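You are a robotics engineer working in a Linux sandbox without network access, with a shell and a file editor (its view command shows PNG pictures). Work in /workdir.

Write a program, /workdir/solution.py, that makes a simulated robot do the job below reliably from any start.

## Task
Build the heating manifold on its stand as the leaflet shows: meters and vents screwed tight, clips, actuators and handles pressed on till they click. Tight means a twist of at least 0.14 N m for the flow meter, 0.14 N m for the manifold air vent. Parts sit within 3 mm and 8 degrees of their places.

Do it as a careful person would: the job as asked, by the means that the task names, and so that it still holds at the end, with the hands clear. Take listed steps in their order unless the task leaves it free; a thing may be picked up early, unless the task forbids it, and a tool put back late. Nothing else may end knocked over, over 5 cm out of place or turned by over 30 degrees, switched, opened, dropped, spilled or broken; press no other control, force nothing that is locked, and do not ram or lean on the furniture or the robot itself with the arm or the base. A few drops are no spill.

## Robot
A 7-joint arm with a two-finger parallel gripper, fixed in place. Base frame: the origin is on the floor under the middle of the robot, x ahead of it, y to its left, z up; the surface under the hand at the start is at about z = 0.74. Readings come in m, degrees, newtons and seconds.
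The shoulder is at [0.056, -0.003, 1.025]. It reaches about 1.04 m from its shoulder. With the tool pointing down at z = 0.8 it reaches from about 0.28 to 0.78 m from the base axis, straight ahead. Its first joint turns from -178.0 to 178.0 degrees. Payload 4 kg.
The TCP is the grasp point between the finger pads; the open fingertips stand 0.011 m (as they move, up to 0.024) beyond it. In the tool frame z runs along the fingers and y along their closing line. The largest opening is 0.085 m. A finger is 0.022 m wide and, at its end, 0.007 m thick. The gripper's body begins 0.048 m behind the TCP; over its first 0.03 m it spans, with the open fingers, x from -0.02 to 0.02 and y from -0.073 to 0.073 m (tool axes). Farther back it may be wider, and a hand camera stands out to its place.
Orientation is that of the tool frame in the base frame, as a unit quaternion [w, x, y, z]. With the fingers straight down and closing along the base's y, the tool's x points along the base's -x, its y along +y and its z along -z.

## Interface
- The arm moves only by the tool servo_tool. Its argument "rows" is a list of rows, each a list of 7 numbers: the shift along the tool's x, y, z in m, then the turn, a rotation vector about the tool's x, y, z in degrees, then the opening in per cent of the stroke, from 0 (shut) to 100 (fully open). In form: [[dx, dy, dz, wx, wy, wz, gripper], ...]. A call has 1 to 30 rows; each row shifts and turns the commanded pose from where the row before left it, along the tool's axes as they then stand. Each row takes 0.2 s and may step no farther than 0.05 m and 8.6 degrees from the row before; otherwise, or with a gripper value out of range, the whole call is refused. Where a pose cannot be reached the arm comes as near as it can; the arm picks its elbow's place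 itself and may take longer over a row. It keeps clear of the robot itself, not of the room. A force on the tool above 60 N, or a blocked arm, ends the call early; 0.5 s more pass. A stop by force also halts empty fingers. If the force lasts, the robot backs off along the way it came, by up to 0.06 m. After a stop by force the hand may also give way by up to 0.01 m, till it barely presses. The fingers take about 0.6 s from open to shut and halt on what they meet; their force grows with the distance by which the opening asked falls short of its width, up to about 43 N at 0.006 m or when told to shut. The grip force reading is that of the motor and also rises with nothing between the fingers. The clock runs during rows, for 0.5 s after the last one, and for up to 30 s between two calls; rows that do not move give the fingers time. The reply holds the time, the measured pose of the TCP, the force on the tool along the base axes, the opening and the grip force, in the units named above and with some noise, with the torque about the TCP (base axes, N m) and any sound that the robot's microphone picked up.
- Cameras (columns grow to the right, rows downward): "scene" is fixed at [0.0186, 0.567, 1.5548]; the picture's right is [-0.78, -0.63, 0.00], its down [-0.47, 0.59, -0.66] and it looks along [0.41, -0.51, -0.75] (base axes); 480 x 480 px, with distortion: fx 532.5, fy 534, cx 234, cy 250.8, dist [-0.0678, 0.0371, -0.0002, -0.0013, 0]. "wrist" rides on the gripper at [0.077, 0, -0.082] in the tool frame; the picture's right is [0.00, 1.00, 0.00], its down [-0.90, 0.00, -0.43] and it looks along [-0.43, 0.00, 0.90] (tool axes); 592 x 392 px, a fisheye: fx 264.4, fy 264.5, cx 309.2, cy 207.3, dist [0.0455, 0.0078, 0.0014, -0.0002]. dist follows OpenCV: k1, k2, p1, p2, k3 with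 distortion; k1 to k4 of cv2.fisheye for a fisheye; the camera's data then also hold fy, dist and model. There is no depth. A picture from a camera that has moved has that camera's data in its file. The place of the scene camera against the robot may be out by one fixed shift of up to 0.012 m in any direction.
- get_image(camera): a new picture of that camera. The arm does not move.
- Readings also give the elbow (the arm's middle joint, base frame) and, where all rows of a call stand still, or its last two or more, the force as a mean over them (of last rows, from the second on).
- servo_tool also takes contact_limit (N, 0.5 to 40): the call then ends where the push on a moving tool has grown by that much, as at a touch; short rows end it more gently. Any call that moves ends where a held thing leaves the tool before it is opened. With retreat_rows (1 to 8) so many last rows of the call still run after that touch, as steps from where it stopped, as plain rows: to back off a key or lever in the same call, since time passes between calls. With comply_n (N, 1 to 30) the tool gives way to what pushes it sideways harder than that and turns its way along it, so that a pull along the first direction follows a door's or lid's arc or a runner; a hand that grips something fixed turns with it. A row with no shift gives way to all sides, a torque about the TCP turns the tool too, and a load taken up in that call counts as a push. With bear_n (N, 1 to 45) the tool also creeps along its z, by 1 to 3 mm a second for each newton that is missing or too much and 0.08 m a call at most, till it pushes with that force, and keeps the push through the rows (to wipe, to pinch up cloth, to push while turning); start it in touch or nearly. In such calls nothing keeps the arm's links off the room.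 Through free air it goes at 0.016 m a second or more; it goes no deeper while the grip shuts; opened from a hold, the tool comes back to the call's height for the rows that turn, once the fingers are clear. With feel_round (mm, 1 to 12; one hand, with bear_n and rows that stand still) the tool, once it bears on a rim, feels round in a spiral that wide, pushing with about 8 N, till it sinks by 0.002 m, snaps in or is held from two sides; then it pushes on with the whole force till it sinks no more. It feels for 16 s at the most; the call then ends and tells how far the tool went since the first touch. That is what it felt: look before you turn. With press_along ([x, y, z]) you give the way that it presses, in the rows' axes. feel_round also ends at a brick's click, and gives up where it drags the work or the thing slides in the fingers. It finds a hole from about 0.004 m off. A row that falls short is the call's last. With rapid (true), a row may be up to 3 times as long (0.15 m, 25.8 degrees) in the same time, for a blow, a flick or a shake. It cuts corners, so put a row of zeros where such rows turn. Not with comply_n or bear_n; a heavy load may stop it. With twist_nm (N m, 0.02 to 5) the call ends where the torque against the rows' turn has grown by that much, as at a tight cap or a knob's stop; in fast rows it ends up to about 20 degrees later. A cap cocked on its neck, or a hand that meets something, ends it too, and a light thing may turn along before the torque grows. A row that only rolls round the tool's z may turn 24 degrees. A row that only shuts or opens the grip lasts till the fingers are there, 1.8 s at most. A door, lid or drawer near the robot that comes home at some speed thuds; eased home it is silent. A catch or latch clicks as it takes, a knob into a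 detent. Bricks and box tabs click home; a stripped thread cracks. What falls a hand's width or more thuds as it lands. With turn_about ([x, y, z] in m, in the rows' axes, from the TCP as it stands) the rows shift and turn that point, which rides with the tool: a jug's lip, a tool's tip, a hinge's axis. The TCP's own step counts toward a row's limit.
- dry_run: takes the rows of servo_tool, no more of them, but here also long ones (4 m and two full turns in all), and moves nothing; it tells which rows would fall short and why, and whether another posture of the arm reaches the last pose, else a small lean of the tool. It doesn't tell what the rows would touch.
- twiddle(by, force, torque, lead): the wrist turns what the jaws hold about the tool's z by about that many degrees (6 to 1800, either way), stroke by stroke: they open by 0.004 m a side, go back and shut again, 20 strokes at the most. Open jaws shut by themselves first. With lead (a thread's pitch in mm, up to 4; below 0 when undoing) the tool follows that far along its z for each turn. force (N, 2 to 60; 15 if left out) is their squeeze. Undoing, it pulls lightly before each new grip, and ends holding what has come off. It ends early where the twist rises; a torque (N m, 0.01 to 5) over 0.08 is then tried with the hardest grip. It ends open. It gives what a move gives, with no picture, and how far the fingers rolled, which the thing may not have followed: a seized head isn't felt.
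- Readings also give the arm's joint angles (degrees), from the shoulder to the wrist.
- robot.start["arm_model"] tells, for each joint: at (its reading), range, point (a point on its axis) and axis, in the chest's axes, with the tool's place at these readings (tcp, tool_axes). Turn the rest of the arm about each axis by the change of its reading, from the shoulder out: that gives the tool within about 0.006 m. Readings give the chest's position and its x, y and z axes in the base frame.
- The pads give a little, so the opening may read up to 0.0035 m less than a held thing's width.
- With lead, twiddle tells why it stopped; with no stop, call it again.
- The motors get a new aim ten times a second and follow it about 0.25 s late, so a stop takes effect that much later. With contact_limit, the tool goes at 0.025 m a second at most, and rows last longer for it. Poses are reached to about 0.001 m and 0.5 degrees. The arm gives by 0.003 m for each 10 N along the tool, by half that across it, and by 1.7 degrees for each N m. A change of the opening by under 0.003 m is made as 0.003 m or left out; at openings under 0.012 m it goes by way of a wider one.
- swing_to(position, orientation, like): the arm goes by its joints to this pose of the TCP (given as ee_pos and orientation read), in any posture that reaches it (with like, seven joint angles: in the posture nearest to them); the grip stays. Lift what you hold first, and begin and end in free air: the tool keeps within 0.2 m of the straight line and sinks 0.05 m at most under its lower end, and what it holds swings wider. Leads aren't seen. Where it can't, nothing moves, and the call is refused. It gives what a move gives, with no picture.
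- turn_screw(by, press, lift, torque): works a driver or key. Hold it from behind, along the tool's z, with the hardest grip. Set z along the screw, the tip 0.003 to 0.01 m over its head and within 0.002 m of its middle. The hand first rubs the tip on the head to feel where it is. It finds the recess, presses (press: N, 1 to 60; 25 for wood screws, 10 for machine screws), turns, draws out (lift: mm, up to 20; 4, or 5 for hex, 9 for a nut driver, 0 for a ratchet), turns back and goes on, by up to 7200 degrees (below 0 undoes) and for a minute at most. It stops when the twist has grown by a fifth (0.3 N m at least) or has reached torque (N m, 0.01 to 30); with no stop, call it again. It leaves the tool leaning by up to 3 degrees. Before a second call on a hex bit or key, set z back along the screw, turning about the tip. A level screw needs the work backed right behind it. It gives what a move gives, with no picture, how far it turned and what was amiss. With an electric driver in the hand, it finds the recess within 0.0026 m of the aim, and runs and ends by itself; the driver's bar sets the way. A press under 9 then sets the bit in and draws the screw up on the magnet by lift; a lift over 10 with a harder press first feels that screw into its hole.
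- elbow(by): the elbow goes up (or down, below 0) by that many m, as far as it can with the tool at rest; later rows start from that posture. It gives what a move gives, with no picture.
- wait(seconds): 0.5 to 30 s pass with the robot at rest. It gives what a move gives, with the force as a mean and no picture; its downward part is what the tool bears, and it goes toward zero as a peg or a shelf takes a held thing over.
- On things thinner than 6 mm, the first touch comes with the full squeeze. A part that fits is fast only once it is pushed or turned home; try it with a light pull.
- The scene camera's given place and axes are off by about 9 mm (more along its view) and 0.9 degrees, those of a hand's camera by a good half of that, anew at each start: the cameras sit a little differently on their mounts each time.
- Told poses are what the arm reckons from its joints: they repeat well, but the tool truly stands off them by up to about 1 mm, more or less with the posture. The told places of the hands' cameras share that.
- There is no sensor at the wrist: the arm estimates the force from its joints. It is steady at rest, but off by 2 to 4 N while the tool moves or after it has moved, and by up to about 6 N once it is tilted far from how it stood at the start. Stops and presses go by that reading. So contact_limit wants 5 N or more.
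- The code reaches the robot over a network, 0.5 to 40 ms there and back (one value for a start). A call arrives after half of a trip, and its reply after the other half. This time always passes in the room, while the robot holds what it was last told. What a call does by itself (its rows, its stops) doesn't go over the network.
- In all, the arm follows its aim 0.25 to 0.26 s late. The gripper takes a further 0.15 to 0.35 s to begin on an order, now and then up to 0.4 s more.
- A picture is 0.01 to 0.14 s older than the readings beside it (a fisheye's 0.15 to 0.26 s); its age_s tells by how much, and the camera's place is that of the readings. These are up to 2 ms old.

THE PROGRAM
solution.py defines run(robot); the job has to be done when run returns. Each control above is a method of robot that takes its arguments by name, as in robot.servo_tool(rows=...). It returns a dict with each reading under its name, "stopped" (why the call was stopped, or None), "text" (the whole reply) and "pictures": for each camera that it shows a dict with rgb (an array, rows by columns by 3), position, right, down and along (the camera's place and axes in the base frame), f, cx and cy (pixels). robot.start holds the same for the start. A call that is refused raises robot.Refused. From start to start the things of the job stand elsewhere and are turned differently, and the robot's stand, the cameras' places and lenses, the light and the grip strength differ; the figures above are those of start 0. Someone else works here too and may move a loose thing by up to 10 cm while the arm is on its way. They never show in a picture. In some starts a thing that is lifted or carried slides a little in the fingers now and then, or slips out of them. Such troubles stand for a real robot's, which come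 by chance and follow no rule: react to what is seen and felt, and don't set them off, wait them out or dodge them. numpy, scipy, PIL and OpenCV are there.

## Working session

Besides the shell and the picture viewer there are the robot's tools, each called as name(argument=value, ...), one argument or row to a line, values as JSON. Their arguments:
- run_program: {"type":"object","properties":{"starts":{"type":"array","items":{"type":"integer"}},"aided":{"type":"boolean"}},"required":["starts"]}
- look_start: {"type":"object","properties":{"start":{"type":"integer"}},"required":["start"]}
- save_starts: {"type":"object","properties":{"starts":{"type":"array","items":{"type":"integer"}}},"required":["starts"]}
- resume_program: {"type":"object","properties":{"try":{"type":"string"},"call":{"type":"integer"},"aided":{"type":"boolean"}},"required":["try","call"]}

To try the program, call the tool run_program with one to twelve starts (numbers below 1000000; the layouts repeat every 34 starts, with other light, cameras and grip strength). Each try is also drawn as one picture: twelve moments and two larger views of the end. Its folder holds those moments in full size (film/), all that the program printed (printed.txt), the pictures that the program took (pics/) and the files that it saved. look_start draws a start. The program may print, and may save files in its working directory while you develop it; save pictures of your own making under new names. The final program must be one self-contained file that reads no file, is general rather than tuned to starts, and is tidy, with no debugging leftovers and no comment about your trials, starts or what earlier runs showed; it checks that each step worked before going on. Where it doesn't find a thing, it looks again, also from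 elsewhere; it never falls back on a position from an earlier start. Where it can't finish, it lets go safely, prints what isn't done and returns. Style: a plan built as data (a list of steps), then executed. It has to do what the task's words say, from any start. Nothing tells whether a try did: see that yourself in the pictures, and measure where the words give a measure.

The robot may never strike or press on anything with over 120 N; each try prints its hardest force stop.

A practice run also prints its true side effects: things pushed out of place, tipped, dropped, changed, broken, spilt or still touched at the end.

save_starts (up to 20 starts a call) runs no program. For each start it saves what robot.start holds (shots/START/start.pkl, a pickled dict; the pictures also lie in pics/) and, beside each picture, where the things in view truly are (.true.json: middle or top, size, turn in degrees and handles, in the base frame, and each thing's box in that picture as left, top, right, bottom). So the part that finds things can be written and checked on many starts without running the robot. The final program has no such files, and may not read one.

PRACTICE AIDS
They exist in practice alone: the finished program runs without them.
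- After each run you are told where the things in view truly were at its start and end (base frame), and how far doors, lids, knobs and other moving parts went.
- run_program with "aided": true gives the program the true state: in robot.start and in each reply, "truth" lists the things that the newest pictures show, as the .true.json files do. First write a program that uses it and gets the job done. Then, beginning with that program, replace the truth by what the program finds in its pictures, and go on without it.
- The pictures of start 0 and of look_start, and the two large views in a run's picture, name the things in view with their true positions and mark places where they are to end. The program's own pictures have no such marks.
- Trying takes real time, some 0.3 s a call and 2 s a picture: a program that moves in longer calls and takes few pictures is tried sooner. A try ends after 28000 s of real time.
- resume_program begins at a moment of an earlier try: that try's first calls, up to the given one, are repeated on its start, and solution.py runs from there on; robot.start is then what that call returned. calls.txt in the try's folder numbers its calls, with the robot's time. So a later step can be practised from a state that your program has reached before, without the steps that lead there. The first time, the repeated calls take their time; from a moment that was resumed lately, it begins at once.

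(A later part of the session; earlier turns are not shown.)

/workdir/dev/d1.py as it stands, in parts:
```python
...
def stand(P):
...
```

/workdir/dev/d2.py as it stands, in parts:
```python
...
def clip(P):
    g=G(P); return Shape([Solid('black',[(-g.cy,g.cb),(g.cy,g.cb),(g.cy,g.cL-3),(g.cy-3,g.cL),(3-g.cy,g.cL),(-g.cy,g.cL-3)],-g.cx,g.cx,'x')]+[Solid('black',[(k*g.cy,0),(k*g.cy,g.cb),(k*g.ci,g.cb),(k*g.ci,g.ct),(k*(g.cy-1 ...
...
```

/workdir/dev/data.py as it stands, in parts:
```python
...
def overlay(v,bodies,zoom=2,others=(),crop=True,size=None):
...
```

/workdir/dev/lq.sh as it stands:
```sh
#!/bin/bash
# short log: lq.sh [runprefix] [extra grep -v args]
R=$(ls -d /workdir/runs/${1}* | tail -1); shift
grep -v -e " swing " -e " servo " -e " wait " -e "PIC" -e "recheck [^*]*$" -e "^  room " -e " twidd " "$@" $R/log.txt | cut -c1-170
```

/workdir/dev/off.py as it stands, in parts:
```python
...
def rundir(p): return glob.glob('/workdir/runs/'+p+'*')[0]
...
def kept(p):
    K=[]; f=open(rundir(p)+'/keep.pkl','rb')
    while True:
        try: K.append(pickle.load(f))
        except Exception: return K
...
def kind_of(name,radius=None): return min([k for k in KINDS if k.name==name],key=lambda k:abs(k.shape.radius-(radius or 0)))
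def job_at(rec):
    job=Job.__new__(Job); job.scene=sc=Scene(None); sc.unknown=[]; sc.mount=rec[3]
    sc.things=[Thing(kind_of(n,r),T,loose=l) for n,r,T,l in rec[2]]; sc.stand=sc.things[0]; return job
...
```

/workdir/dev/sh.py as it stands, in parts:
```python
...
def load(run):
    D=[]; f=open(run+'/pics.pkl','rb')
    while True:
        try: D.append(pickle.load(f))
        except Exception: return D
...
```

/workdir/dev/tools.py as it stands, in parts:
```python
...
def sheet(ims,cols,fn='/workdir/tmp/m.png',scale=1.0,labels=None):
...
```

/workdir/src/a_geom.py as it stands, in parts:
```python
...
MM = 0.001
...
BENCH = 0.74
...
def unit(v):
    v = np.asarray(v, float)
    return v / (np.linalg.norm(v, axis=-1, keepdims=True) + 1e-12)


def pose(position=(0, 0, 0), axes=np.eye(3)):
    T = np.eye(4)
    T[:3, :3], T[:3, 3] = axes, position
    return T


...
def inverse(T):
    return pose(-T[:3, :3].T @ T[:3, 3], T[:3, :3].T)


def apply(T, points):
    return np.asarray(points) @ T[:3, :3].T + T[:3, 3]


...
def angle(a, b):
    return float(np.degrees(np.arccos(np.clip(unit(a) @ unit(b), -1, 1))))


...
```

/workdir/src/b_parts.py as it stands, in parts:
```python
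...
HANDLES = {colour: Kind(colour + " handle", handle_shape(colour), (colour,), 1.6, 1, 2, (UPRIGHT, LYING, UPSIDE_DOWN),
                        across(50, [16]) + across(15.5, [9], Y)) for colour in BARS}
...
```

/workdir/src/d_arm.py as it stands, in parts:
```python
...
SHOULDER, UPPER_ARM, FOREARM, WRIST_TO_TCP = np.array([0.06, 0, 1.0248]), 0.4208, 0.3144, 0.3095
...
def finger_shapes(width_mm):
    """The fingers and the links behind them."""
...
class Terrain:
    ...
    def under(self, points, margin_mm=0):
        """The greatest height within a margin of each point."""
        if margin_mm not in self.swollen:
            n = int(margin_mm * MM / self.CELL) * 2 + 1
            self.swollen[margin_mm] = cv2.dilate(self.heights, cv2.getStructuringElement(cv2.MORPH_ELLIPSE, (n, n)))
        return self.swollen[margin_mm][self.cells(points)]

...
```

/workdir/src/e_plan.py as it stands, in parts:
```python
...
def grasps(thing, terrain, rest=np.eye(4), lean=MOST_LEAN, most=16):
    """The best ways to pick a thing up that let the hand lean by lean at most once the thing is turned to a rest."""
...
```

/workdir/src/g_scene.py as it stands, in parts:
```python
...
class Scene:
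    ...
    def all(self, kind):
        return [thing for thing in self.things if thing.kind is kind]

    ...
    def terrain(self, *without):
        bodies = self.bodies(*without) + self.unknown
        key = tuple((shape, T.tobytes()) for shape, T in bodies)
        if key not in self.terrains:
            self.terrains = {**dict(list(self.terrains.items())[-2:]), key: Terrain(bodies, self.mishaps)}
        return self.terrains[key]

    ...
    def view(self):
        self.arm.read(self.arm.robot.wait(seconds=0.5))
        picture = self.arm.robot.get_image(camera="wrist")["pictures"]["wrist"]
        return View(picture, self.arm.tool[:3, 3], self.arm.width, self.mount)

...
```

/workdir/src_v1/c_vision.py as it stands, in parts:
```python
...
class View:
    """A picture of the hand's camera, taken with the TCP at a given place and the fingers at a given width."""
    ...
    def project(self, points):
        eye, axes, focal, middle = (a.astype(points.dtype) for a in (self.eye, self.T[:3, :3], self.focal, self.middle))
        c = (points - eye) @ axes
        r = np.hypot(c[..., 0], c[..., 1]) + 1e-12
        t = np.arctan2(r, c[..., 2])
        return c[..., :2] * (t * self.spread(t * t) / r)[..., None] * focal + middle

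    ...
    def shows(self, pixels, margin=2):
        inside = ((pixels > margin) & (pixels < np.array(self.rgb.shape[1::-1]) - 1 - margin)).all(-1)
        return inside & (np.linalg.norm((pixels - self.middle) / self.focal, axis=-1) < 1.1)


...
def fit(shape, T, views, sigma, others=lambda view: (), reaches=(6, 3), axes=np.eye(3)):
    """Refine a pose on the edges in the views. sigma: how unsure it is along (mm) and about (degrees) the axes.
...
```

```bash
cd /workdir; dev/lq.sh 030_start23 -e FIND -e recheck -e refit -e REFUSED -e "hover" -e "press" | tail -n +11 | sed 's/heard: snap//g; s/w 0\.0[0-9]*//' | cut -c1-110 | awk '/blue handle/{f=1} f' | head -150
```

```text
MOVE blue handle False cost 1.1 lean 15 15  [ 559. -203.  748.] [ 556. -244.  748.]
  inhand blue handle 186 0.77 [-0.1  0.   0.6] -0.9 
  set blue handle True [-0.4 -0.4  0.2] [ 2.2  1.7 -0.8] 
MOVE blue handle False cost 5.1 lean 39 50  [ 565. -239.  748.] [ 445. -359.  740.]
  inhand blue handle 137 0.65 [1.  0.  1.1] 7.9 
  set blue handle True [ 0.4  0.1 -0.2] [ 2.2  0.4 -0.2] 
MOVE blue handle True cost 0.5 lean 0 0  [ 445. -359.  751.] [479. 133. 830.]
  inhand blue handle 215 0.72 [-0.3  0.   0.2] -0.7 
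  set blue handle True [-0.3  0.1  1.7] [ 1.4  0.5 -0.3] 
DONE blue handle 6 resume 788 wall 1053 cpu 120
MOVE red handle False cost 3.0 lean 30 30  [656.  42. 748.] [ 614. -233.  748.]
  inhand red handle 202 0.7 [-0.5  0.   2.1] -3.4 
SETBACK the red handle has slipped out
MOVE red handle False cost 4.4 lean 44 45  [ 565. -256.  748.] [ 565. -239.  740.]
  inhand red handle 196 0.69 [-0.4  0.   0.8] 1.0 
  set red handle True [-0.1 -0.3  0.6] [ 1.7  1.  -0.2] 
MOVE red handle True cost 0.4 lean 0 0  [ 565. -239.  751.] [570. 133. 885.]
  inhand red handle 257 0.63 [ 0.3  0.  -0.4] -0.7 
  set red handle True [0.4 0.  1.4] [1.5 0.3 0. ] 
DONE red handle 7 resume 913 wall 1198 cpu 126
MOVE flow meter True cost 3.7 lean 41 54  [ 485. -239.  751.] [569.  51. 878.]
  inhand flow meter 153 0.58 [ 0.2  0.  -0.3] 0.0 
  set flow meter True [-0.2  0.4  4.3] [ 1.   0.6 -0.7] 
  screw flow meter 0 the twist at the wrist rose to the torque asked for -4.8 
DONE flow meter 8 resume 968 wall 1323 cpu 128
MOVE flow meter True cost 0.3 lean 0 0  [463. 345. 776.] [569.   1. 878.]
  inhand flow meter 203 0.6 [0.2 0.  2. ] -0.3 
  set flow meter True [-0.1 -0.1  6.7] [3.  0.8 0.6] 
  screw flow meter 0 the twist at the wrist rose to the torque asked for -4.6 
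DONE flow meter 9 resume 1023 wall 1450 cpu 131
MOVE flow meter False cost 0.7 lean 1 1  [340. 423. 751.] [379. 453. 755.]
  inhand flow meter 220 0.65 [0.  0.  0.1] 0.3 
  set flow meter True [ 0.   0.2 -0. ] [ 0.8  0.6 -1. ] 
MOVE flow meter True cost 2.9 lean 41 54  [363. 481. 751.] [569. -49. 878.]
  inhand flow meter 301 0.42 [ 0.5  0.  -0.2] 2.4 
  set flow meter True [-0.4  0.   4.9] [1.4 1.  0.1] 
  screw flow meter 0 the twist at the wrist rose to the torque asked for -4.4 
DONE flow meter 10 resume 1105 wall 1625 cpu 136
MOVE lock ring True cost 1.9 lean 0 0  [693. 164. 747.] [569.  51. 902.]
  inhand lock ring 80 0.69 [-0.2 -0.   0.3] -0.2 
  set lock ring True [ 0.4  0.2 35.9] [ 1.7 -0.3 -1.4] 
  inhand lock ring 80 0.73 [-0.2  0.   0.1] -0.8 
  set lock ring True [-0.7 -0.6 -1. ] [1.2 0.6 0.8] 
DONE lock ring 11 resume 1159 wall 1683 cpu 137
MOVE lock ring True cost 1.9 lean 0 0  [418. 201. 747.] [569.   1. 902.]
  inhand lock ring 105 0.67 [ 0.2  0.  -0.2] 0.4 
  set lock ring True [-0.3  0.2  0.1] [ 0.9  0.8 -1.3] 
DONE lock ring 12 resume 1201 wall 1733 cpu 139
MOVE lock ring True cost 3.2 lean 0 0  [400. 387. 747.] [569. -49. 902.]
  inhand lock ring 93 0.81 [ 0.2  0.  -0.2] 0.2 
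  set lock ring True [-0.6  0.   0.2] [ 1.4 -0.6 -1.4] 
DONE lock ring 13 resume 1246 wall 1779 cpu 141
MOVE air vent False cost 0.3 lean 5 5  [495. 237. 754.] [509. 255. 754.]
SETBACK the air vent has slipped out
MOVE air vent False cost 0.7 lean 10 10  [481. 236. 754.] [459. 255. 754.]
  inhand air vent 292 0.55 [-0.1  0.   0.2] 0.0 
  set air vent True [ 0.7 -0.4  0.1] [ 0.1  0.7 -0.9] 
MOVE air vent True cost 2.6 lean 37 54  [484. 241. 754.] [ 569. -127.  878.]
  inhand air vent 302 0.54 [ 1.3  0.  -0.8] 1.5 
  set air vent True [0.3 0.  5.2] [ 0.7 -0.3 -0.7] 
  screw air vent 0 the twist at the wrist rose to the torque asked for -3.5 
DONE air vent 15 resume 1372 wall 2033 cpu 150
MOVE air vent True cost 2.4 lean 39 49  [511. 367. 754.] [ 480. -127.  823.]
  inhand air vent 296 0.52 [-0.6  0.   0.8] 2.1 
  set air vent True [0.3 0.  4.5] [ 0.9  0.3 -0.6] 
  screw air vent 0 the twist at the wrist rose to the torque asked for -4.7 
DONE air vent 14 resume 1426 wall 2180 cpu 152
MOVE actuator False cost 1.1 lean 0 0  [411. -88. 760.] [ 485. -214.  760.]
  inhand actuator 287 0.82 [ 0.1  0.  -0. ] -0.1 
  set actuator True [ 0.8 -0.1 -0.1] [ 0.4  0.6 -0.9] 
MOVE actuator False cost 1.3 lean 44 45  [ 485. -239.  760.] [ 485. -239.  740.]
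  inhand actuator 307 0.57 [ 3.3  0.  -6. ] -0.2 
  set actuator True [-0.1  0.4  2.8] [ 0.8 -0.7  0.1] 
MOVE actuator True cost 0.3 lean 0 0  [ 485. -239.  765.] [479.  51. 826.]
  inhand actuator 114 0.57 [ 0.  0. -0.] -0.1 
  set actuator True [ 0.3 -0.4  7.8] [ 1.6 -2.6  1. ] 
  inhand actuator 114 0.58 [ 0.2  0.  -0.1] 0.7 
  set actuator True [0.2 0.1 9. ] [ 0.9 -2.2  0.4] 
  felt 1.4
DONE actuator 16 resume 1547 wall 2332 cpu 159
MOVE actuator False cost 0.6 lean 0 0  [ 664. -131.  760.] [ 590. -239.  760.]
  inhand actuator 343 0.69 [-0.2  0.   0.2] -0.1 
  set actuator True [ 0.6  0.2 -0. ] [ 1.2 -0.2 -0.7] 
MOVE actuator False cost 1.7 lean 49 40  [ 565. -239.  760.] [ 525. -239.  740.]
SETBACK no free way for the arm
  inhand actuator 313 0.71 [-0.1  0.   0.1] 0.0 
  inhand actuator 313 0.72 [-0.1  0.   0.1] -0.0 
  inhand actuator 313 0.71 [-0.1  0.   0.1] 0.0 
MOVE actuator False cost 1.7 lean 49 40  [ 566. -240.  760.] [ 485. -279.  740.]
  inhand actuator 269 0.44 [ 4.3  0.  -6.2] 3.6 
  set actuator True [0.3 0.2 2.6] [ 0.6  1.8 -1.9] 
MOVE actuator True cost 0.3 lean 0 0  [ 485. -279.  765.] [480. -49. 826.]
  inhand actuator 181 0.79 [ 0.  0. -0.] -0.1 
  set actuator True [-0.4 -0.3 10.2] [ 0.2  0.7 -1.5] 
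  inhand actuator 181 0.77 [ 0.1  0.  -0.1] -0.1 
  set actuator True [-0.2 -0.1 10. ] [ 1.8  1.  -1.4] 
  felt 1.4
DONE actuator 18 resume 1715 wall 2546 cpu 172
MOVE actuator False cost 1.5 lean 44 45  [ 331. -453.  760.] [ 365. -439.  740.]
  inhand actuator 251 0.74 [ 0.  0. -0.] 0.0 
  set actuator True [-0.   0.2  0.2] [ 0.4  0.2 -1.1] 
MOVE actuator True cost 0.8 lean 0 0  [ 365. -439.  765.] [479.   1. 826.]
  inhand actuator 446 0.65 [-0.1  0.   0.1] 0.1 
  set actuator True [ 0.3 -0.2  1.6] [ 0.4  1.  -1. ] 
DONE actuator 17 resume 1780 wall 2630 cpu 179
```

```bash
cd /workdir; cat > dev/ih.py <<'EOF'
import sys; sys.path.insert(0,'/workdir')
from dev.off import *
NAMES={'lock ring':'red lock ring','actuator':'valve actuator','air vent':'manifold air vent','red handle':'red butterfly handle','blue handle':'blue butterfly handle'}
def true_of(d,kind,centre,lim=0.03):
    t=d['truth']; t=t['things'] if isinstance(t,dict) and 'things' in t else t
    if isinstance(t,dict): t=sum([v['things'] if isinstance(v,dict) else v for v in t.values()],[])
    c=[x for x in t or [] if x['name']==NAMES.get(kind.name,kind.name) and np.linalg.norm(np.array(x['centre'])-centre)<lim]
    return min(c,key=lambda x:np.linalg.norm(np.array(x['centre'])-centre)) if c else None
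def holds(run):
    D=load(rundir(run)); out=[]
    for r in kept(run):
        if r[1]=='grip': out.append(dict(run=run,kind=kind_of(r[2]),H=r[3],mount=r[4],pics=[(r[0],D[r[0]],r[3])]))
        if r[1]=='inhand': out[-1]['pics'].append((r[0],D[r[0]],r[4])); out[-1]['width']=r[5]
    for h in out:
        h['views']=[View(d['pic'],d['p'],d['w'],h['mount']) for _,d,_ in h['pics']]
        h['true']=[true_of(d,h['kind'],apply(v.tool@H,h['kind'].shape.centre)) for (_,d,H),v in zip(h['pics'],h['views'])]
    return out
if __name__=='__main__':
    for run in sys.argv[1:]:
        for h in holds(run):
            k=h['kind']; c=[None if t is None else apply(inverse(v.tool),t['centre'])/MM for t,v in zip(h['true'],h['views'])]
            e=[apply(H,k.shape.centre)/MM for _,_,H in h['pics']]
            if c[0] is None: continue
            for j in range(1,min(len(c),2)):
                if c[j] is None: continue
                v0,v=h['views'][0],h['views'][j]
                if np.linalg.norm((c[j]-c[0]))>1.6 or np.linalg.norm(c[j]-e[j])>2:
                    print(run,h['pics'][0][0],h['pics'][j][0],k.name,'err0',np.round(c[0]-e[0],1),'slid',np.round(c[j]-c[0],1),'est',np.round(e[j]-e[0],1),'tilt true/unslid',h['true'][j]['tilt'],round(angle((v.tool@h['H'])[:3,2],Z)),'down0',np.round(-v0.tool[2,:3],1),'down',np.round(-v.tool[2,:3],1))
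EOF
export OMP_NUM_THREADS=1 OPENBLAS_NUM_THREADS=1; python3 - <<'EOF'
import sys; sys.path.insert(0,'/workdir')
from dev.off import *
D=load(rundir('030_start5')); t=D[60]['truth']; print(type(t), str(t)[:300])
EOF
python3 dev/ih.py 030_start5 030_start21 030_start23 | cut -c10-
```

```text
<class 'list'> [{'name': 'flow bar', 'centre': [0.52, 0.207, 0.857], 'size': [0.305, 0.04, 0.073], 'yaw': -90.0, 'tilt': 0, 'foot_top_z': [0.821, 0.894]}, {'name': 'return bar', 'centre': [0.43, 0.207, 0.802], 'size': [0.305, 0.04, 0.073], 'yaw': -90.0, 'tilt': 0, 'foot_top_z': [0.766, 0.839]}, {'name': 'red lock 
5 32 33 flow bar err0 [-0.  -0.5 -0.3] slid [-0.3 -0.   5.2] est [-0.2  0.   4.8] tilt true/unslid 1 0 down0 [0. 0. 1.] down [-0. -0.  1.]
5 44 45 saddle clip err0 [-3.3  0.   1.7] slid [0.  0.3 0.4] est [0.  0.  1.7] tilt true/unslid 90 90 down0 [0.4 0.  0.9] down [0.4 0.  0.9]
5 56 57 saddle clip err0 [ 0.2  0.1 -0.2] slid [0.5 0.5 0.1] est [ 4.6  0.  -1.7] tilt true/unslid 1 0 down0 [0.6 0.  0.8] down [-0.8 -0.   0.6]
21 82 83 saddle clip err0 [ 0.4 -0.6 -0.2] slid [1.  1.3 0.7] est [ 6.6  0.  -3.1] tilt true/unslid 0 0 down0 [ 0.6 -0.   0.8] down [-0.8 -0.   0.6]
21 103 104 saddle clip err0 [-0.4  0.1  0.3] slid [1.8 0.1 0.5] est [0. 0. 0.] tilt true/unslid 0 0 down0 [0.6 0.  0.8] down [-0.8  0.   0.6]
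21 112 113 saddle clip err0 [-0.3 -0.3  0.2] slid [ 1.6 -0.1 -0.4] est [0. 0. 0.] tilt true/unslid 0 0 down0 [0.6 0.  0.8] down [-0.8  0.   0.6]
23 35 36 return bar err0 [ 1.2 -0.7 -0.3] slid [-0.5 -0.1  5.4] est [0.1 0.  5.1] tilt true/unslid 1 0 down0 [-0.  0.  1.] down [-0.  0.  1.]
23 41 42 flow bar err0 [ 0.2 -1.3  0.4] slid [0.8 1.1 2.9] est [-0.1  0.   2.9] tilt true/unslid 0 0 down0 [-0.  0.  1.] down [-0.  0.  1.]
23 56 57 saddle clip err0 [ 1.7 -0.5 -0.8] slid [-0.5  0.7  1.4] est [0. 0. 0.] tilt true/unslid 0 0 down0 [0.6 0.  0.8] down [-0.8 -0.   0.6]
23 115 116 saddle clip err0 [0.4 1.8 0.9] slid [ 1.2 -1.5  2.8] est [2.3 0.  2.7] tilt true/unslid 3 0 down0 [-0.8 -0.   0.6] down [ 0.6 -0.   0.8]
23 159 160 flow meter err0 [ 0.7 -1.   0. ] slid [-0.2  0.3  1.7] est [0. 0. 0.] tilt true/unslid 1 0 down0 [-0.  0.  1.] down [0. 0. 1.]
23 211 212 air vent err0 [ 0.8  1.5 -0.2] slid [-1.2 -2.1 -0.1] est [0. 0. 0.] tilt true/unslid 2 0 down0 [-0.6 -0.   0.8] down [0.8 0.  0.6]
23 221 222 actuator err0 [-0.1  0.3  0.3] slid [ 1.  -0.7 -0.8] est [ 3.3  0.  -6. ] tilt true/unslid 1 0 down0 [-0.7  0.   0.7] down [ 0.7 -0.   0.7]
23 224 225 actuator err0 [-2.1 -0.3  0.2] slid [-0.3  0.2  0.4] est [0. 0. 0.] tilt true/unslid 0 0 down0 [0. 0. 1.] down [-0.  0.  1.]
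23 243 244 actuator err0 [0.  1.6 0.3] slid [-0.5 -0.5  0.7] est [ 4.3  0.  -6.2] tilt true/unslid 0 0 down0 [-0.8 -0.   0.6] down [0.6 0.  0.8]
23 246 247 actuator err0 [ 5.4 -1.4  0.3] slid [-0.5  0.3 -0.7] est [0. 0. 0.] tilt true/unslid 0 0 down0 [ 0. -0.  1.] down [0. 0. 1.]
23 253 254 actuator err0 [-0.4  1.1 -0.1] slid [ 1.7 -1.6 -0.1] est [0. 0. 0.] tilt true/unslid 0 0 down0 [-0.7 -0.   0.7] down [0.7 0.  0.7]
```

```bash
cd /workdir; cat > dev/ih2.py <<'EOF'
from dev.ih import *
from dev.data import overlay
def show(run,idx):
    ims=[];lab=[]
    for h in holds(run):
        if h['pics'][0][0] in idx:
            for j in (0,1):
                v=h['views'][j]; k=h['kind']
                im=overlay(v,[(k.shape,v.tool@h['H'])],3,[(s,v.tool) for s in finger_shapes(round(v.width/MM))],crop=False)
                c=(v.project(apply(v.tool@h['H'],k.shape.centre))*3).astype(int)
                ims.append(im[max(c[1]-210,0):c[1]+210,c[0]-240:c[0]+240]); lab.append('%s %d'%(run[4:],h['pics'][j][0]))
    return ims,lab
if __name__=='__main__':
    ims=[];lab=[]
    for a in sys.argv[1:]:
        r,i=a.split(':'); x,y=show(r,[int(k) for k in i.split(',')]); ims+=x; lab+=y
    sheet(ims,4,labels=lab,scale=0.8)
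EOF
export OMP_NUM_THREADS=1 OPENBLAS_NUM_THREADS=1; python3 -m dev.ih2 030_start5:44,56 030_start21:82 030_start23:221,243,246
```

```text
(no output)
```

View /workdir/tmp/m.png

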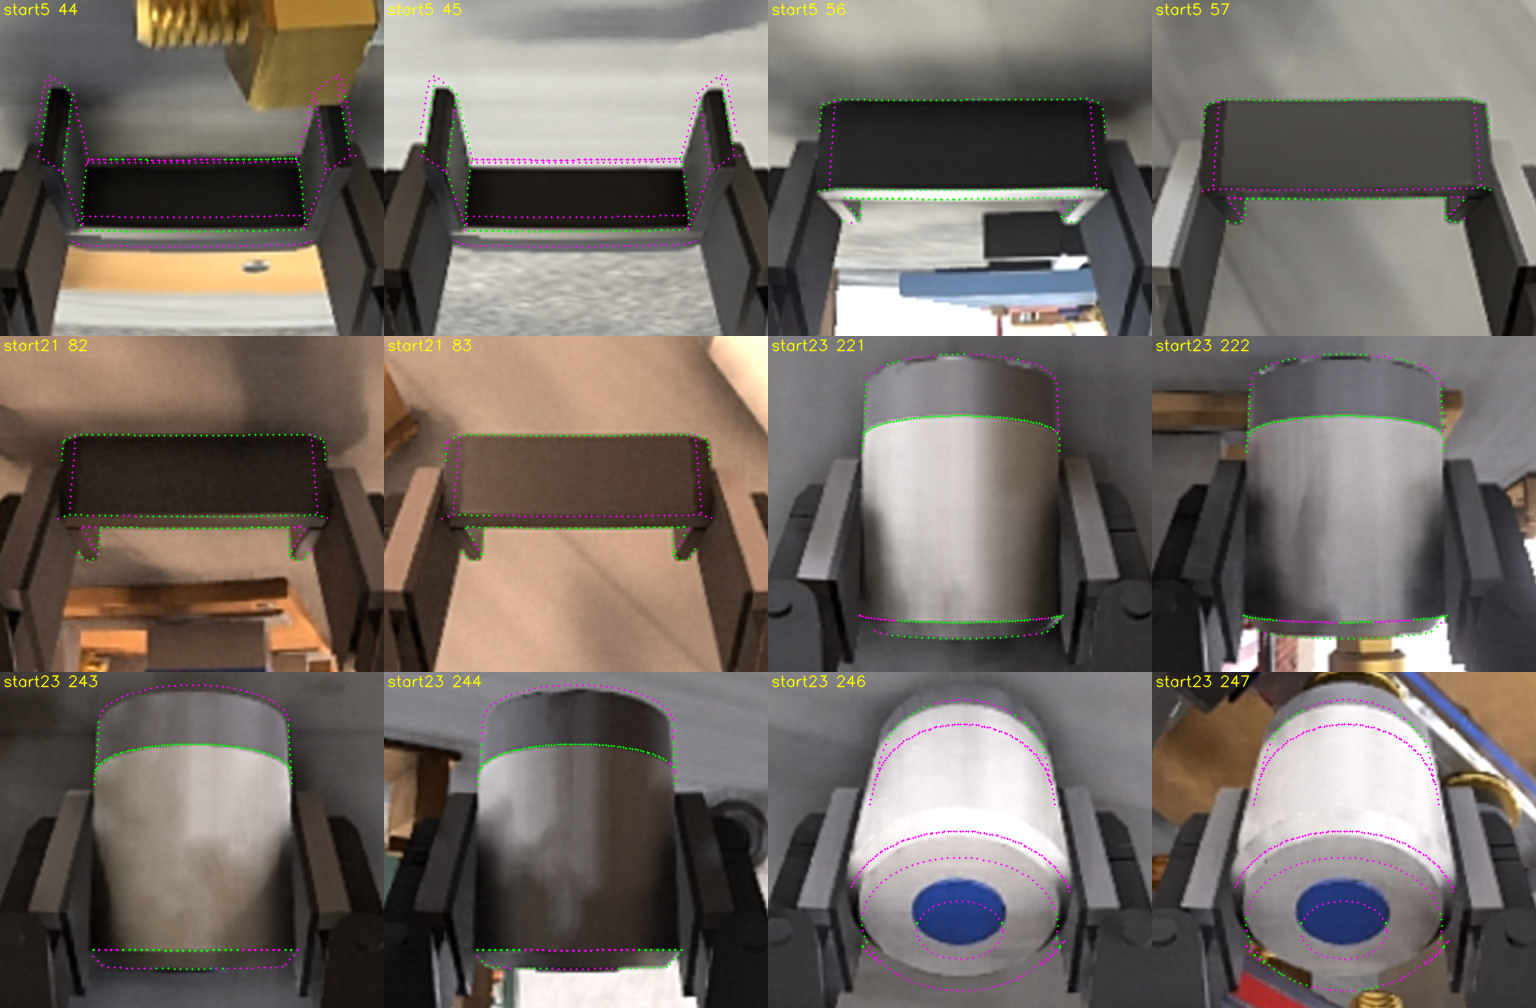

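```bash
cd /workdir; cat > dev/ih3.py <<'EOF'
from dev.ih import *
import os
RUNS=['030_start5','030_start21','030_start23']
if os.path.exists('tmp/holds.pkl') and len(sys.argv)<2: HS=pickle.load(open('tmp/holds.pkl','rb'))
else:
    HS=[]
    for r in sys.argv[1:] or RUNS:
        for h in holds(r):
            h['kind']=h['kind'].name; h['pics']=[(i,{k:v for k,v in d.items() if k!='truth'},H) for i,d,H in h['pics'][:2]]; h['views']=None; HS.append(h)
    pickle.dump(HS,open('tmp/holds.pkl','wb'))
for h in HS:
    h['kind']=kind_of(h['kind']); h['views']=[View(d['pic'],d['p'],d['w'],h['mount']) for _,d,_ in h['pics']]
def gripfit(kind,H,view,sig=0.35):
    T=view.tool@H; up=Z; u=unit(np.cross(view.tool[:3,1],Z)); axes=np.c_[u,np.cross(Z,u),Z]
    fingers=lambda view:[(s,view.tool) for s in finger_shapes(round(view.width/MM))]
    res=[]
    for s in (0,-3,3,-6,6):
        T2,sup=fit(kind.shape,pose(u*s*MM)@T,[view],(sig,sig,0,0,0,0),fingers,(5,3),axes)
        res.append((sup,(T2-T)[:3,3]@u/MM,(T2-T)[:3,3]@axes[:,1]/MM))
    return u,res
if __name__=='__main__':
    E=[]
    for h in HS:
        k,v,t=h['kind'],h['views'][0],h['true'][0]
        u,res=gripfit(k,h['H'],v)
        e=None if t is None else (np.array(t['centre'])-apply(v.tool@h['H'],k.shape.centre))@u/MM
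        b=max(res,key=lambda r:r[0]-0.004*abs(r[1]))
        if e is not None: E.append((e,e-res[0][1],e-b[1],abs(u@unit(apply(v.tool@h['H'],k.shape.centre)-v.eye))))
        if e is None and abs(b[1])>1.2 or e is not None and (abs(e)>1.4 or abs(e-b[1])>1.4):
            print(h['run'][9:],h['pics'][0][0],k.name,'true',e and round(e,1),'down',np.round(-v.tool[2,[0,2]],1),'near %.2f %.1f'%res[0][:2],'best %.2f %.1f y %.1f'%b)
    E=np.array(E); print(len(E),np.sqrt((E[:,:3]**2).mean(0)),np.median(abs(E[:,:3]),0))
EOF
export OMP_NUM_THREADS=1 OPENBLAS_NUM_THREADS=1; python3 -m dev.ih3
```

```text
5 44 saddle clip true 3.7 down [0.4 0.9] near 0.39 -1.3 best 0.39 -1.6 y 0.3
21 70 saddle clip true -0.8 down [0.6 0.8] near 0.52 1.2 best 0.52 1.2 y 0.2
21 112 saddle clip true 0.4 down [0.6 0.8] near 0.51 1.3 best 0.51 2.0 y 0.4
21 126 red handle true None down [0.7 0.7] near 0.36 1.0 best 0.44 3.0 y 0.1
23 30 saddle clip true -1.9 down [0. 1.] near 0.21 -0.2 best 0.21 -0.2 y 0.2
23 53 saddle clip true -1.7 down [0.1 1. ] near 0.28 0.1 best 0.28 0.1 y 0.0
23 56 saddle clip true -1.8 down [0.6 0.8] near 0.46 -0.3 best 0.46 -0.3 y -0.1
23 89 saddle clip true -1.6 down [0.6 0.8] near 0.52 0.4 best 0.52 0.4 y -0.2
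23 98 saddle clip true -1.3 down [0.6 0.8] near 0.62 0.6 best 0.62 0.6 y -0.2
23 106 saddle clip true 0.1 down [0.6 0.8] near 0.12 0.5 best 0.17 3.3 y -0.5
23 127 blue handle true None down [0.6 0.8] near 0.21 0.8 best 0.30 3.2 y -0.3
23 224 actuator true 2.1 down [0. 1.] near 0.52 3.3 best 0.52 3.4 y -0.2
23 246 actuator true -5.4 down [0. 1.] near 0.18 1.0 best 0.54 -4.7 y -0.1
83 [1.01 1.18 1.04] [0.48 0.52 0.53]
```

```bash
cd /workdir; cat > tmp/a.py <<'EOF'
from dev.ih3 import *
from dev.data import overlay
ims=[];lab=[]
for h in HS:
    k,v,t=h['kind'],h['views'][0],h['true'][0]
    if (h['run'][9:],h['pics'][0][0]) in [('5',44),('23',30),('23',53),('23',106),('21',126),('23',127),('23',98),('21',112)]:
        u=unit(np.cross(v.tool[:3,1],Z)); T=v.tool@h['H']
        if t: T=pose(u*((np.array(t['centre'])-apply(T,k.shape.centre))@u))@T
        im=overlay(v,[(k.shape,T)],3,[(s,v.tool) for s in finger_shapes(round(v.width/MM))],crop=False)
        c=(v.project(apply(T,k.shape.centre))*3).astype(int)
        ims.append(im[max(c[1]-210,0):c[1]+210,c[0]-240:c[0]+240]); lab.append('%s %d'%(h['run'][4:],h['pics'][0][0]))
sheet(ims,4,labels=lab,scale=0.8)
EOF
export OMP_NUM_THREADS=1 OPENBLAS_NUM_THREADS=1; PYTHONPATH=. python3 tmp/a.py
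```

```text
Traceback (most recent call last):
  File "/workdir/tmp/a.py", line 1, in <module>
    from dev.ih3 import *
  File "/workdir/dev/ih3.py", line 1, in <module>
    from dev.ih import *
  File "/workdir/dev/ih.py", line 2, in <module>
    from dev.off import *
  File "/workdir/dev/off.py", line 2, in <module>
    from dev.lib import *
  File "/workdir/dev/lib.py", line 5, in <module>
    for f in sorted(glob.glob('/workdir/src/*.py')): exec(compile(open(f).read(),f,'exec'))
                                                     ~~~~^^^^^^^^^^^^^^^^^^^^^^^^^^^^^^^^^^
  File "/workdir/src/a_geom.py", line 6, in <module>
    import cv2
ModuleNotFoundError: No module named 'cv2'
```

View /workdir/tmp/m.png

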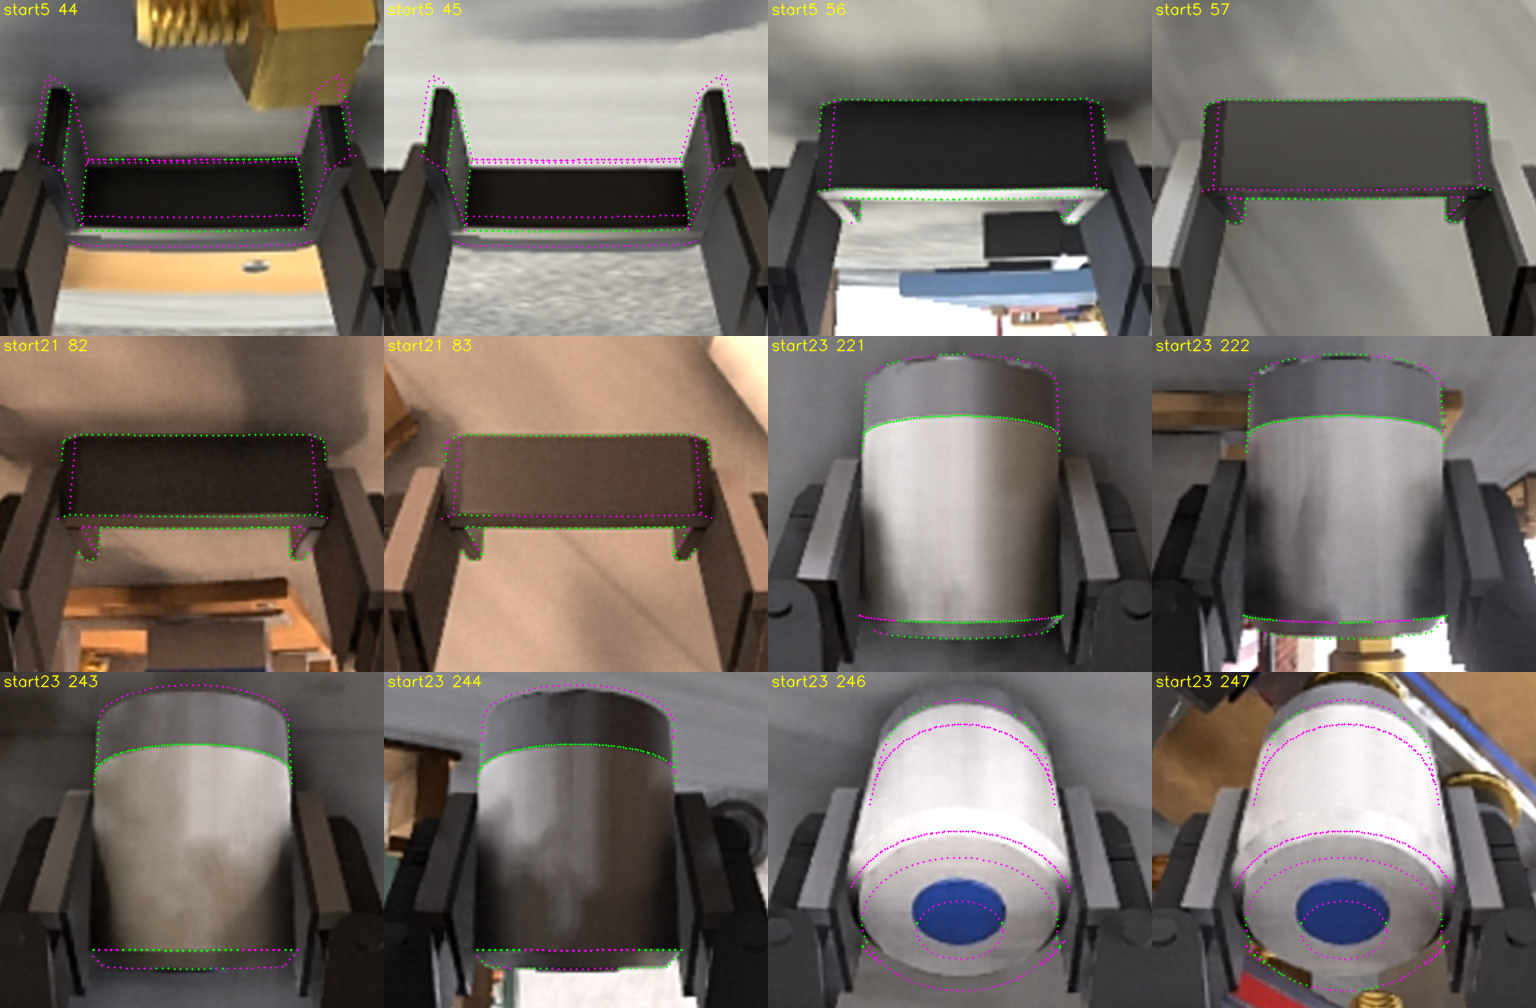

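```bash
cd /workdir; cat > py <<'EOF'
#!/bin/bash
export OMP_NUM_THREADS=1 OPENBLAS_NUM_THREADS=1 PYTHONPATH=/workdir:$PYTHONPATH
cd /workdir; exec python3 "$@"
EOF
chmod +x py; ./py tmp/a.py && echo done
```

```text
done
```

View /workdir/tmp/m.png

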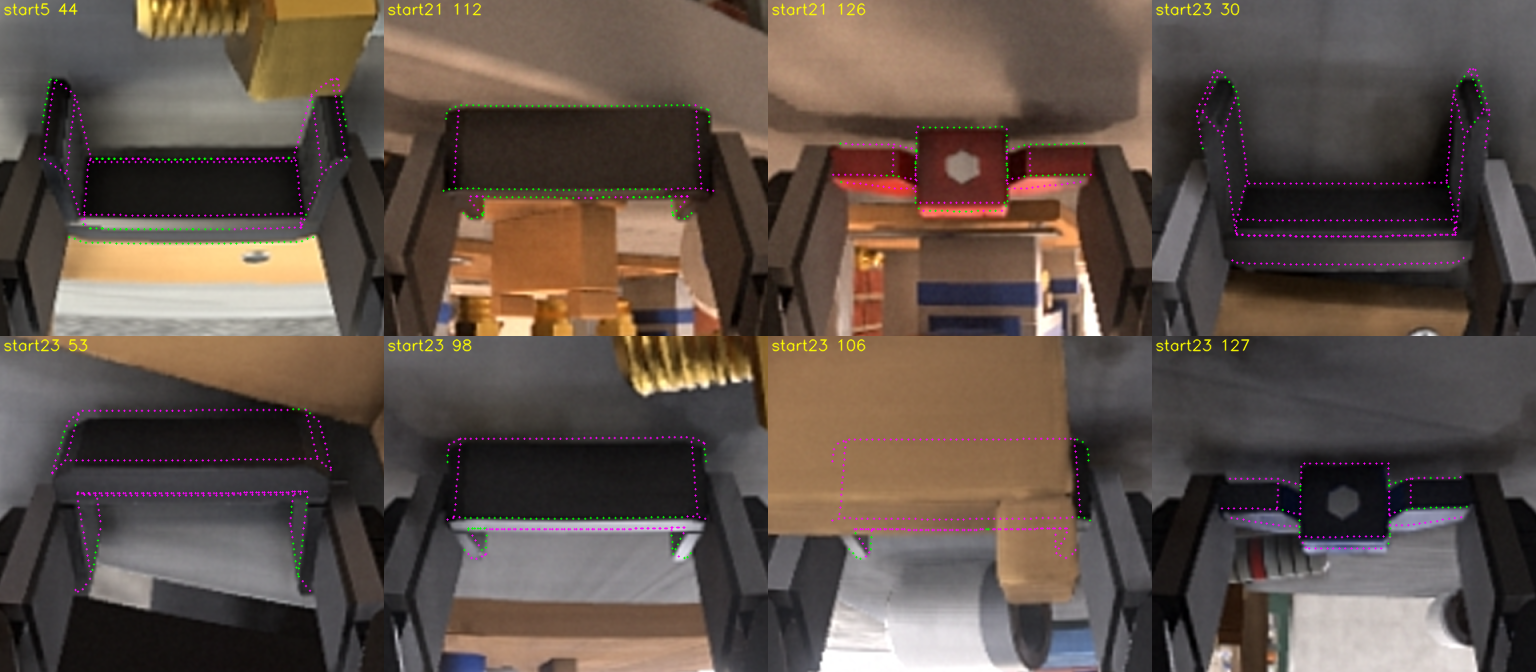

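```bash
cd /workdir; cat > dev/top.py <<'EOF'
from dev.off import *
def topview(sc,marks=(),half=(0.62,0.36),px=0.001):
    te=sc.terrain(); g=np.stack(np.meshgrid(np.arange(-half[0],half[0],px),np.arange(half[1],-half[1]+0.06,-px),[0]),-1)[:,:,0]
    h=(te.under(apply(sc.stand.T,g))-BENCH)
    im=cv2.applyColorMap(np.uint8(np.clip(np.sqrt(h/0.16),0,1)*255),cv2.COLORMAP_TURBO)[...,::-1].copy()
    def P(p): q=apply(inverse(sc.stand.T),p); return int((q[0]+half[0])/px),int((half[1]-q[1])/px)
    for t in sc.things:
        if t.loose and t.kind.grips: cv2.putText(im,t.kind.name[:9],P(t.centre),0,0.4,(255,255,255),1)
    for r in (0.3,0.4,0.5,0.6,0.7,0.8,0.9): cv2.circle(im,P(SHOULDER),int(r/px),(120,120,120),1)
    for m in marks: cv2.circle(im,P(m),12,(255,0,255),2)
    return im
def scene_rec(run,n=-1): return [r for r in kept(run) if r[1]=='scene'][n]
EOF
cat > tmp/a.py <<'EOF'
from dev.top import *
job=job_at(scene_rec('030_start21')); sc=job.scene
for t in sc.things:
    if t.loose: print(t.kind.name,np.round(apply(inverse(sc.stand.T),t.centre)/MM),round(np.linalg.norm((t.centre-SHOULDER)[:2]),2),round(angle(t.T[:3,2],Z)))
t=sc.all(HANDLES['blue'])[0]; te=sc.terrain(t)
for r in t.kind.rests: print(len(grasps(t,te,r)))
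print(len(grasps(t,te,t.T)))
cv2.imwrite('tmp/m.png',topview(sc,[t.centre])[...,::-1])
EOF
./py tmp/a.py; grep -A12 "DONE red handle" runs/030_start21/log.txt | cut -c1-120
```

```text
holder [-260.   71.    8.] 0.7 0
cradle [ 194. -190.   19.] 0.44 0
cradle [-185. -189.   19.] 0.43 0
holder [-374.  -59.    8.] 0.64 0
actuator [364. -72.  20.] 0.63 90
air vent [-261.  120.   14.] 0.75 90
air vent [-403. -186.   14.] 0.56 90
flow meter [-166.  141.   11.] 0.74 97
flow meter [-404.  116.   11.] 0.8 97
blue handle [ 251. -250.    8.] 0.42 90
lock ring [-97. -99.   7.] 0.49 0
lock ring [-240.   14.    7.] 0.64 0
lock ring [-329.    2.    7.] 0.67 0
actuator [389.  81.  20.] 0.77 90
actuator [  60. -243.   20.] 0.35 90
0
0
0
0
DONE red handle 7 resume 794 wall 1098 cpu 171
796 swing swing<travel<look_at 1307.0 [438.1  51.1 849.8] F [1.7, 3.3, 1.1] q [8, 26, 0, 115, 0, 39, -8] w 0.0 31.5
798 PIC 132 view<look_at<look_round
799 swing swing<travel<look_at 1313.0 [474.2  40.4 856.3] F [-1.2, 1.3, 0.7] q [15, 25, -2, 119, 34, 32, 74] w 0.0 31.1
801 PIC 133 view<look_at<look_round
  recheck cradle  3.47 2.38 [-0.  -0.2 -0. ]
  recheck blue handle * 1.0 2.25 [-0.2 -0.2  0. ]
  FIND flow meter 1 [(0.0, 462, 166, 755)]
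SETBACK no blue handle can be picked up
802 swing swing<travel<look_at 1318.1 [457.9  16.5 849. ] F [0.0, 2.8, 0.7] q [2, 28, -1, 112, 1, 40, 57] w 0.0 31.3
804 PIC 134 view<look_at<look_round
805 swing swing<travel<look_at 1324.4 [457.7  53.2 855.5] F [0.2, 0.0, 1.7] q [-5, 28, 2, 112, -27, 44, -33] w 0.0 30.9
807 PIC 135 view<look_at<look_round
```

View /workdir/tmp/m.png

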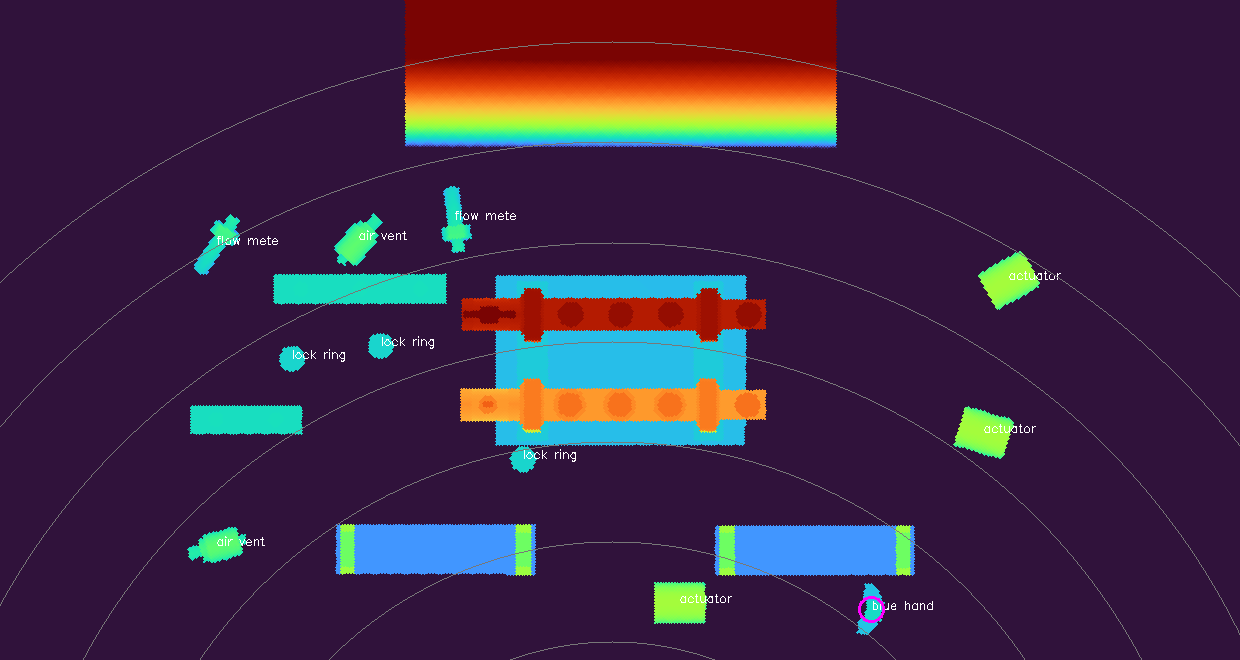

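```bash
cd /workdir; grep "FIND flow meter" runs/030_start21/log.txt | head -7 | cut -c1-200; for r in 030_start5 030_start23; do grep -B9 -e "SETBACK the held" -e "slipped out" runs/$r/log.txt | grep -v -e PIC -e REFUSED -e inhand | sed 's/F \[[^]]*\]//; s/q \[[^]]*\]//; s/servo //' | cut -c1-110 | awk '/--/{n=0} {a[NR]=$0} /SETBACK/{for(i=NR-4;i<=NR;i++)print a[i]; print ""}'; done
cat > tmp/a.py <<'EOF'
from dev.top import *
D=load(rundir('030_start21')); rec=scene_rec('030_start21'); p=np.array([0.242,0.278,0.751]); c=[]
for i,d in enumerate(D[:60]):
    v=View(d['pic'],d['p'],d['w'],rec[3]); uv=v.project(p)
    if v.shows(uv,20): c.append((np.linalg.norm(v.eye-p),i,uv,v))
c.sort(key=lambda x:x[0]); ims=[];lab=[]
for dist,i,uv,v in c[:8]:
    ims.append(cv2.resize(cv2.getRectSubPix(np.uint8(v.rgb),(120,90),tuple(map(float,uv))),None,fx=3,fy=3,interpolation=cv2.INTER_CUBIC)); lab.append('%d %.2f'%(i,dist))
sheet(ims,4,labels=lab,scale=0.9)
EOF
./py tmp/a.py
```

```text
  FIND flow meter 3 [(1.38, 460, 622, 751), (1.1, 274, 773, 751), (0.0, 417, 470, 867), (0.0, 324, 657, 772)]
  FIND flow meter 1 [(0.0, 417, 470, 867), (0.0, 557, 342, 762)]
  FIND flow meter 1 [(0.0, 417, 470, 867), (0.0, 557, 342, 762)]
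  FIND flow meter 1 [(0.13, 490, 392, 766), (0.0, 526, 289, 803)]
  FIND flow meter 1 []
  FIND flow meter 1 [(0.06, 242, 277, 751), (0.0, 113, 499, 771)]
  FIND flow meter 1 [(0.08, 207, 399, 757), (0.05, 151, 641, 770)]
525 order<move<pick 854.2 [ 430.3 -280.2  780.8]  w 0.0512 44.6
526 order<move<rise 855.5 [ 429.6 -280.   820.9]  w 0.0512 44.0
527 order<move<rise 856.7 [ 430.3 -279.8  860.1]  w 0.0512 44.3
528 swing swing<travel<carry 860.8 [ 459.7 -191.   827.4]   w 0.0229 3.6 stopped: the held thing left the tool
SETBACK the held thing left the tool; the commanded pose is now the measured one

1206 order<hold<pick 1910.6 [ 555.6 -199.6  783. ]  w 0.0155 45.1
1209 order<move<pick 1913.1 [ 555.9 -200.5  798.6]  w 0.0155 44.5
1210 order<move<rise 1914.4 [ 555.2 -199.8  837.9]  w 0.0155 44.5
1211 swing swing<travel<carry 1915.7 [ 554.5 -199.7  817.5]   w 0.0 35.9 stopped: the held thing left the tool
SETBACK the held thing left the tool; the commanded pose is now the measured one

437 order<hold<pick 732.3 [ 493.5 -359.   765.4]  w 0.0511 39.2
440 order<move<pick 734.9 [ 493.9 -359.2  781.3]  w 0.0511 39.5
441 order<move<rise 736.2 [ 493.7 -359.3  820.6]  w 0.0511 39.9
442 swing swing<travel<carry 743.8 [ 472.5 -354.8  855.9]   w 0.0 27.3 stopped: the held thing left the tool; 
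SETBACK the held thing left the tool; the commanded pose is now the measured one

546 order<move<pick 905.7 [532.8 445.1 780.6]  w 0.0511 39.8
547 order<move<rise 907.1 [532.9 445.3 820.6]  w 0.0511 39.5
548 swing swing<swing<travel 910.7 [530.7 480.6 837.4]   w 0.0511 39.2
549 swing swing<swing<travel 914.1 [518.8 477.7 887.1]   w 0.0355 2.7 heard: thud stopped: the held thing left
SETBACK the held thing left the tool; the commanded pose is now the measured one

821 order<move<settle 1359.3 [ 603.5 -240.2  786.7]  w 0.0 32.1
822 order<move<settle 1360.3 [ 603.6 -238.7  786.6]  w 0.0 31.8
823 order<move<lower 1362.8 [ 603.5 -238.5  766.3]  w 0.0 32.2 stopped in row 10: TOUCH
824 order<hold<lower_to 1363.9 [ 603.7 -238.6  766.3]  w 0.0 32.0
SETBACK the red handle has slipped out

1273 order<hold<pick 2293.0 [493.6 230.2 765.8]  w 0.0289 39.7
1276 order<move<pick 2295.6 [494.  230.2 781.3]  w 0.0268 39.6
1277 order<move<rise 2296.4 [493.8 230.1 810.9]  w 0.0 32.6 stopped in row 3: the held thing left the tool; th
1278 order<move<rise 2297.4 [493.8 230.  821.4]  w 0.0 32.3
SETBACK the air vent has slipped out
```

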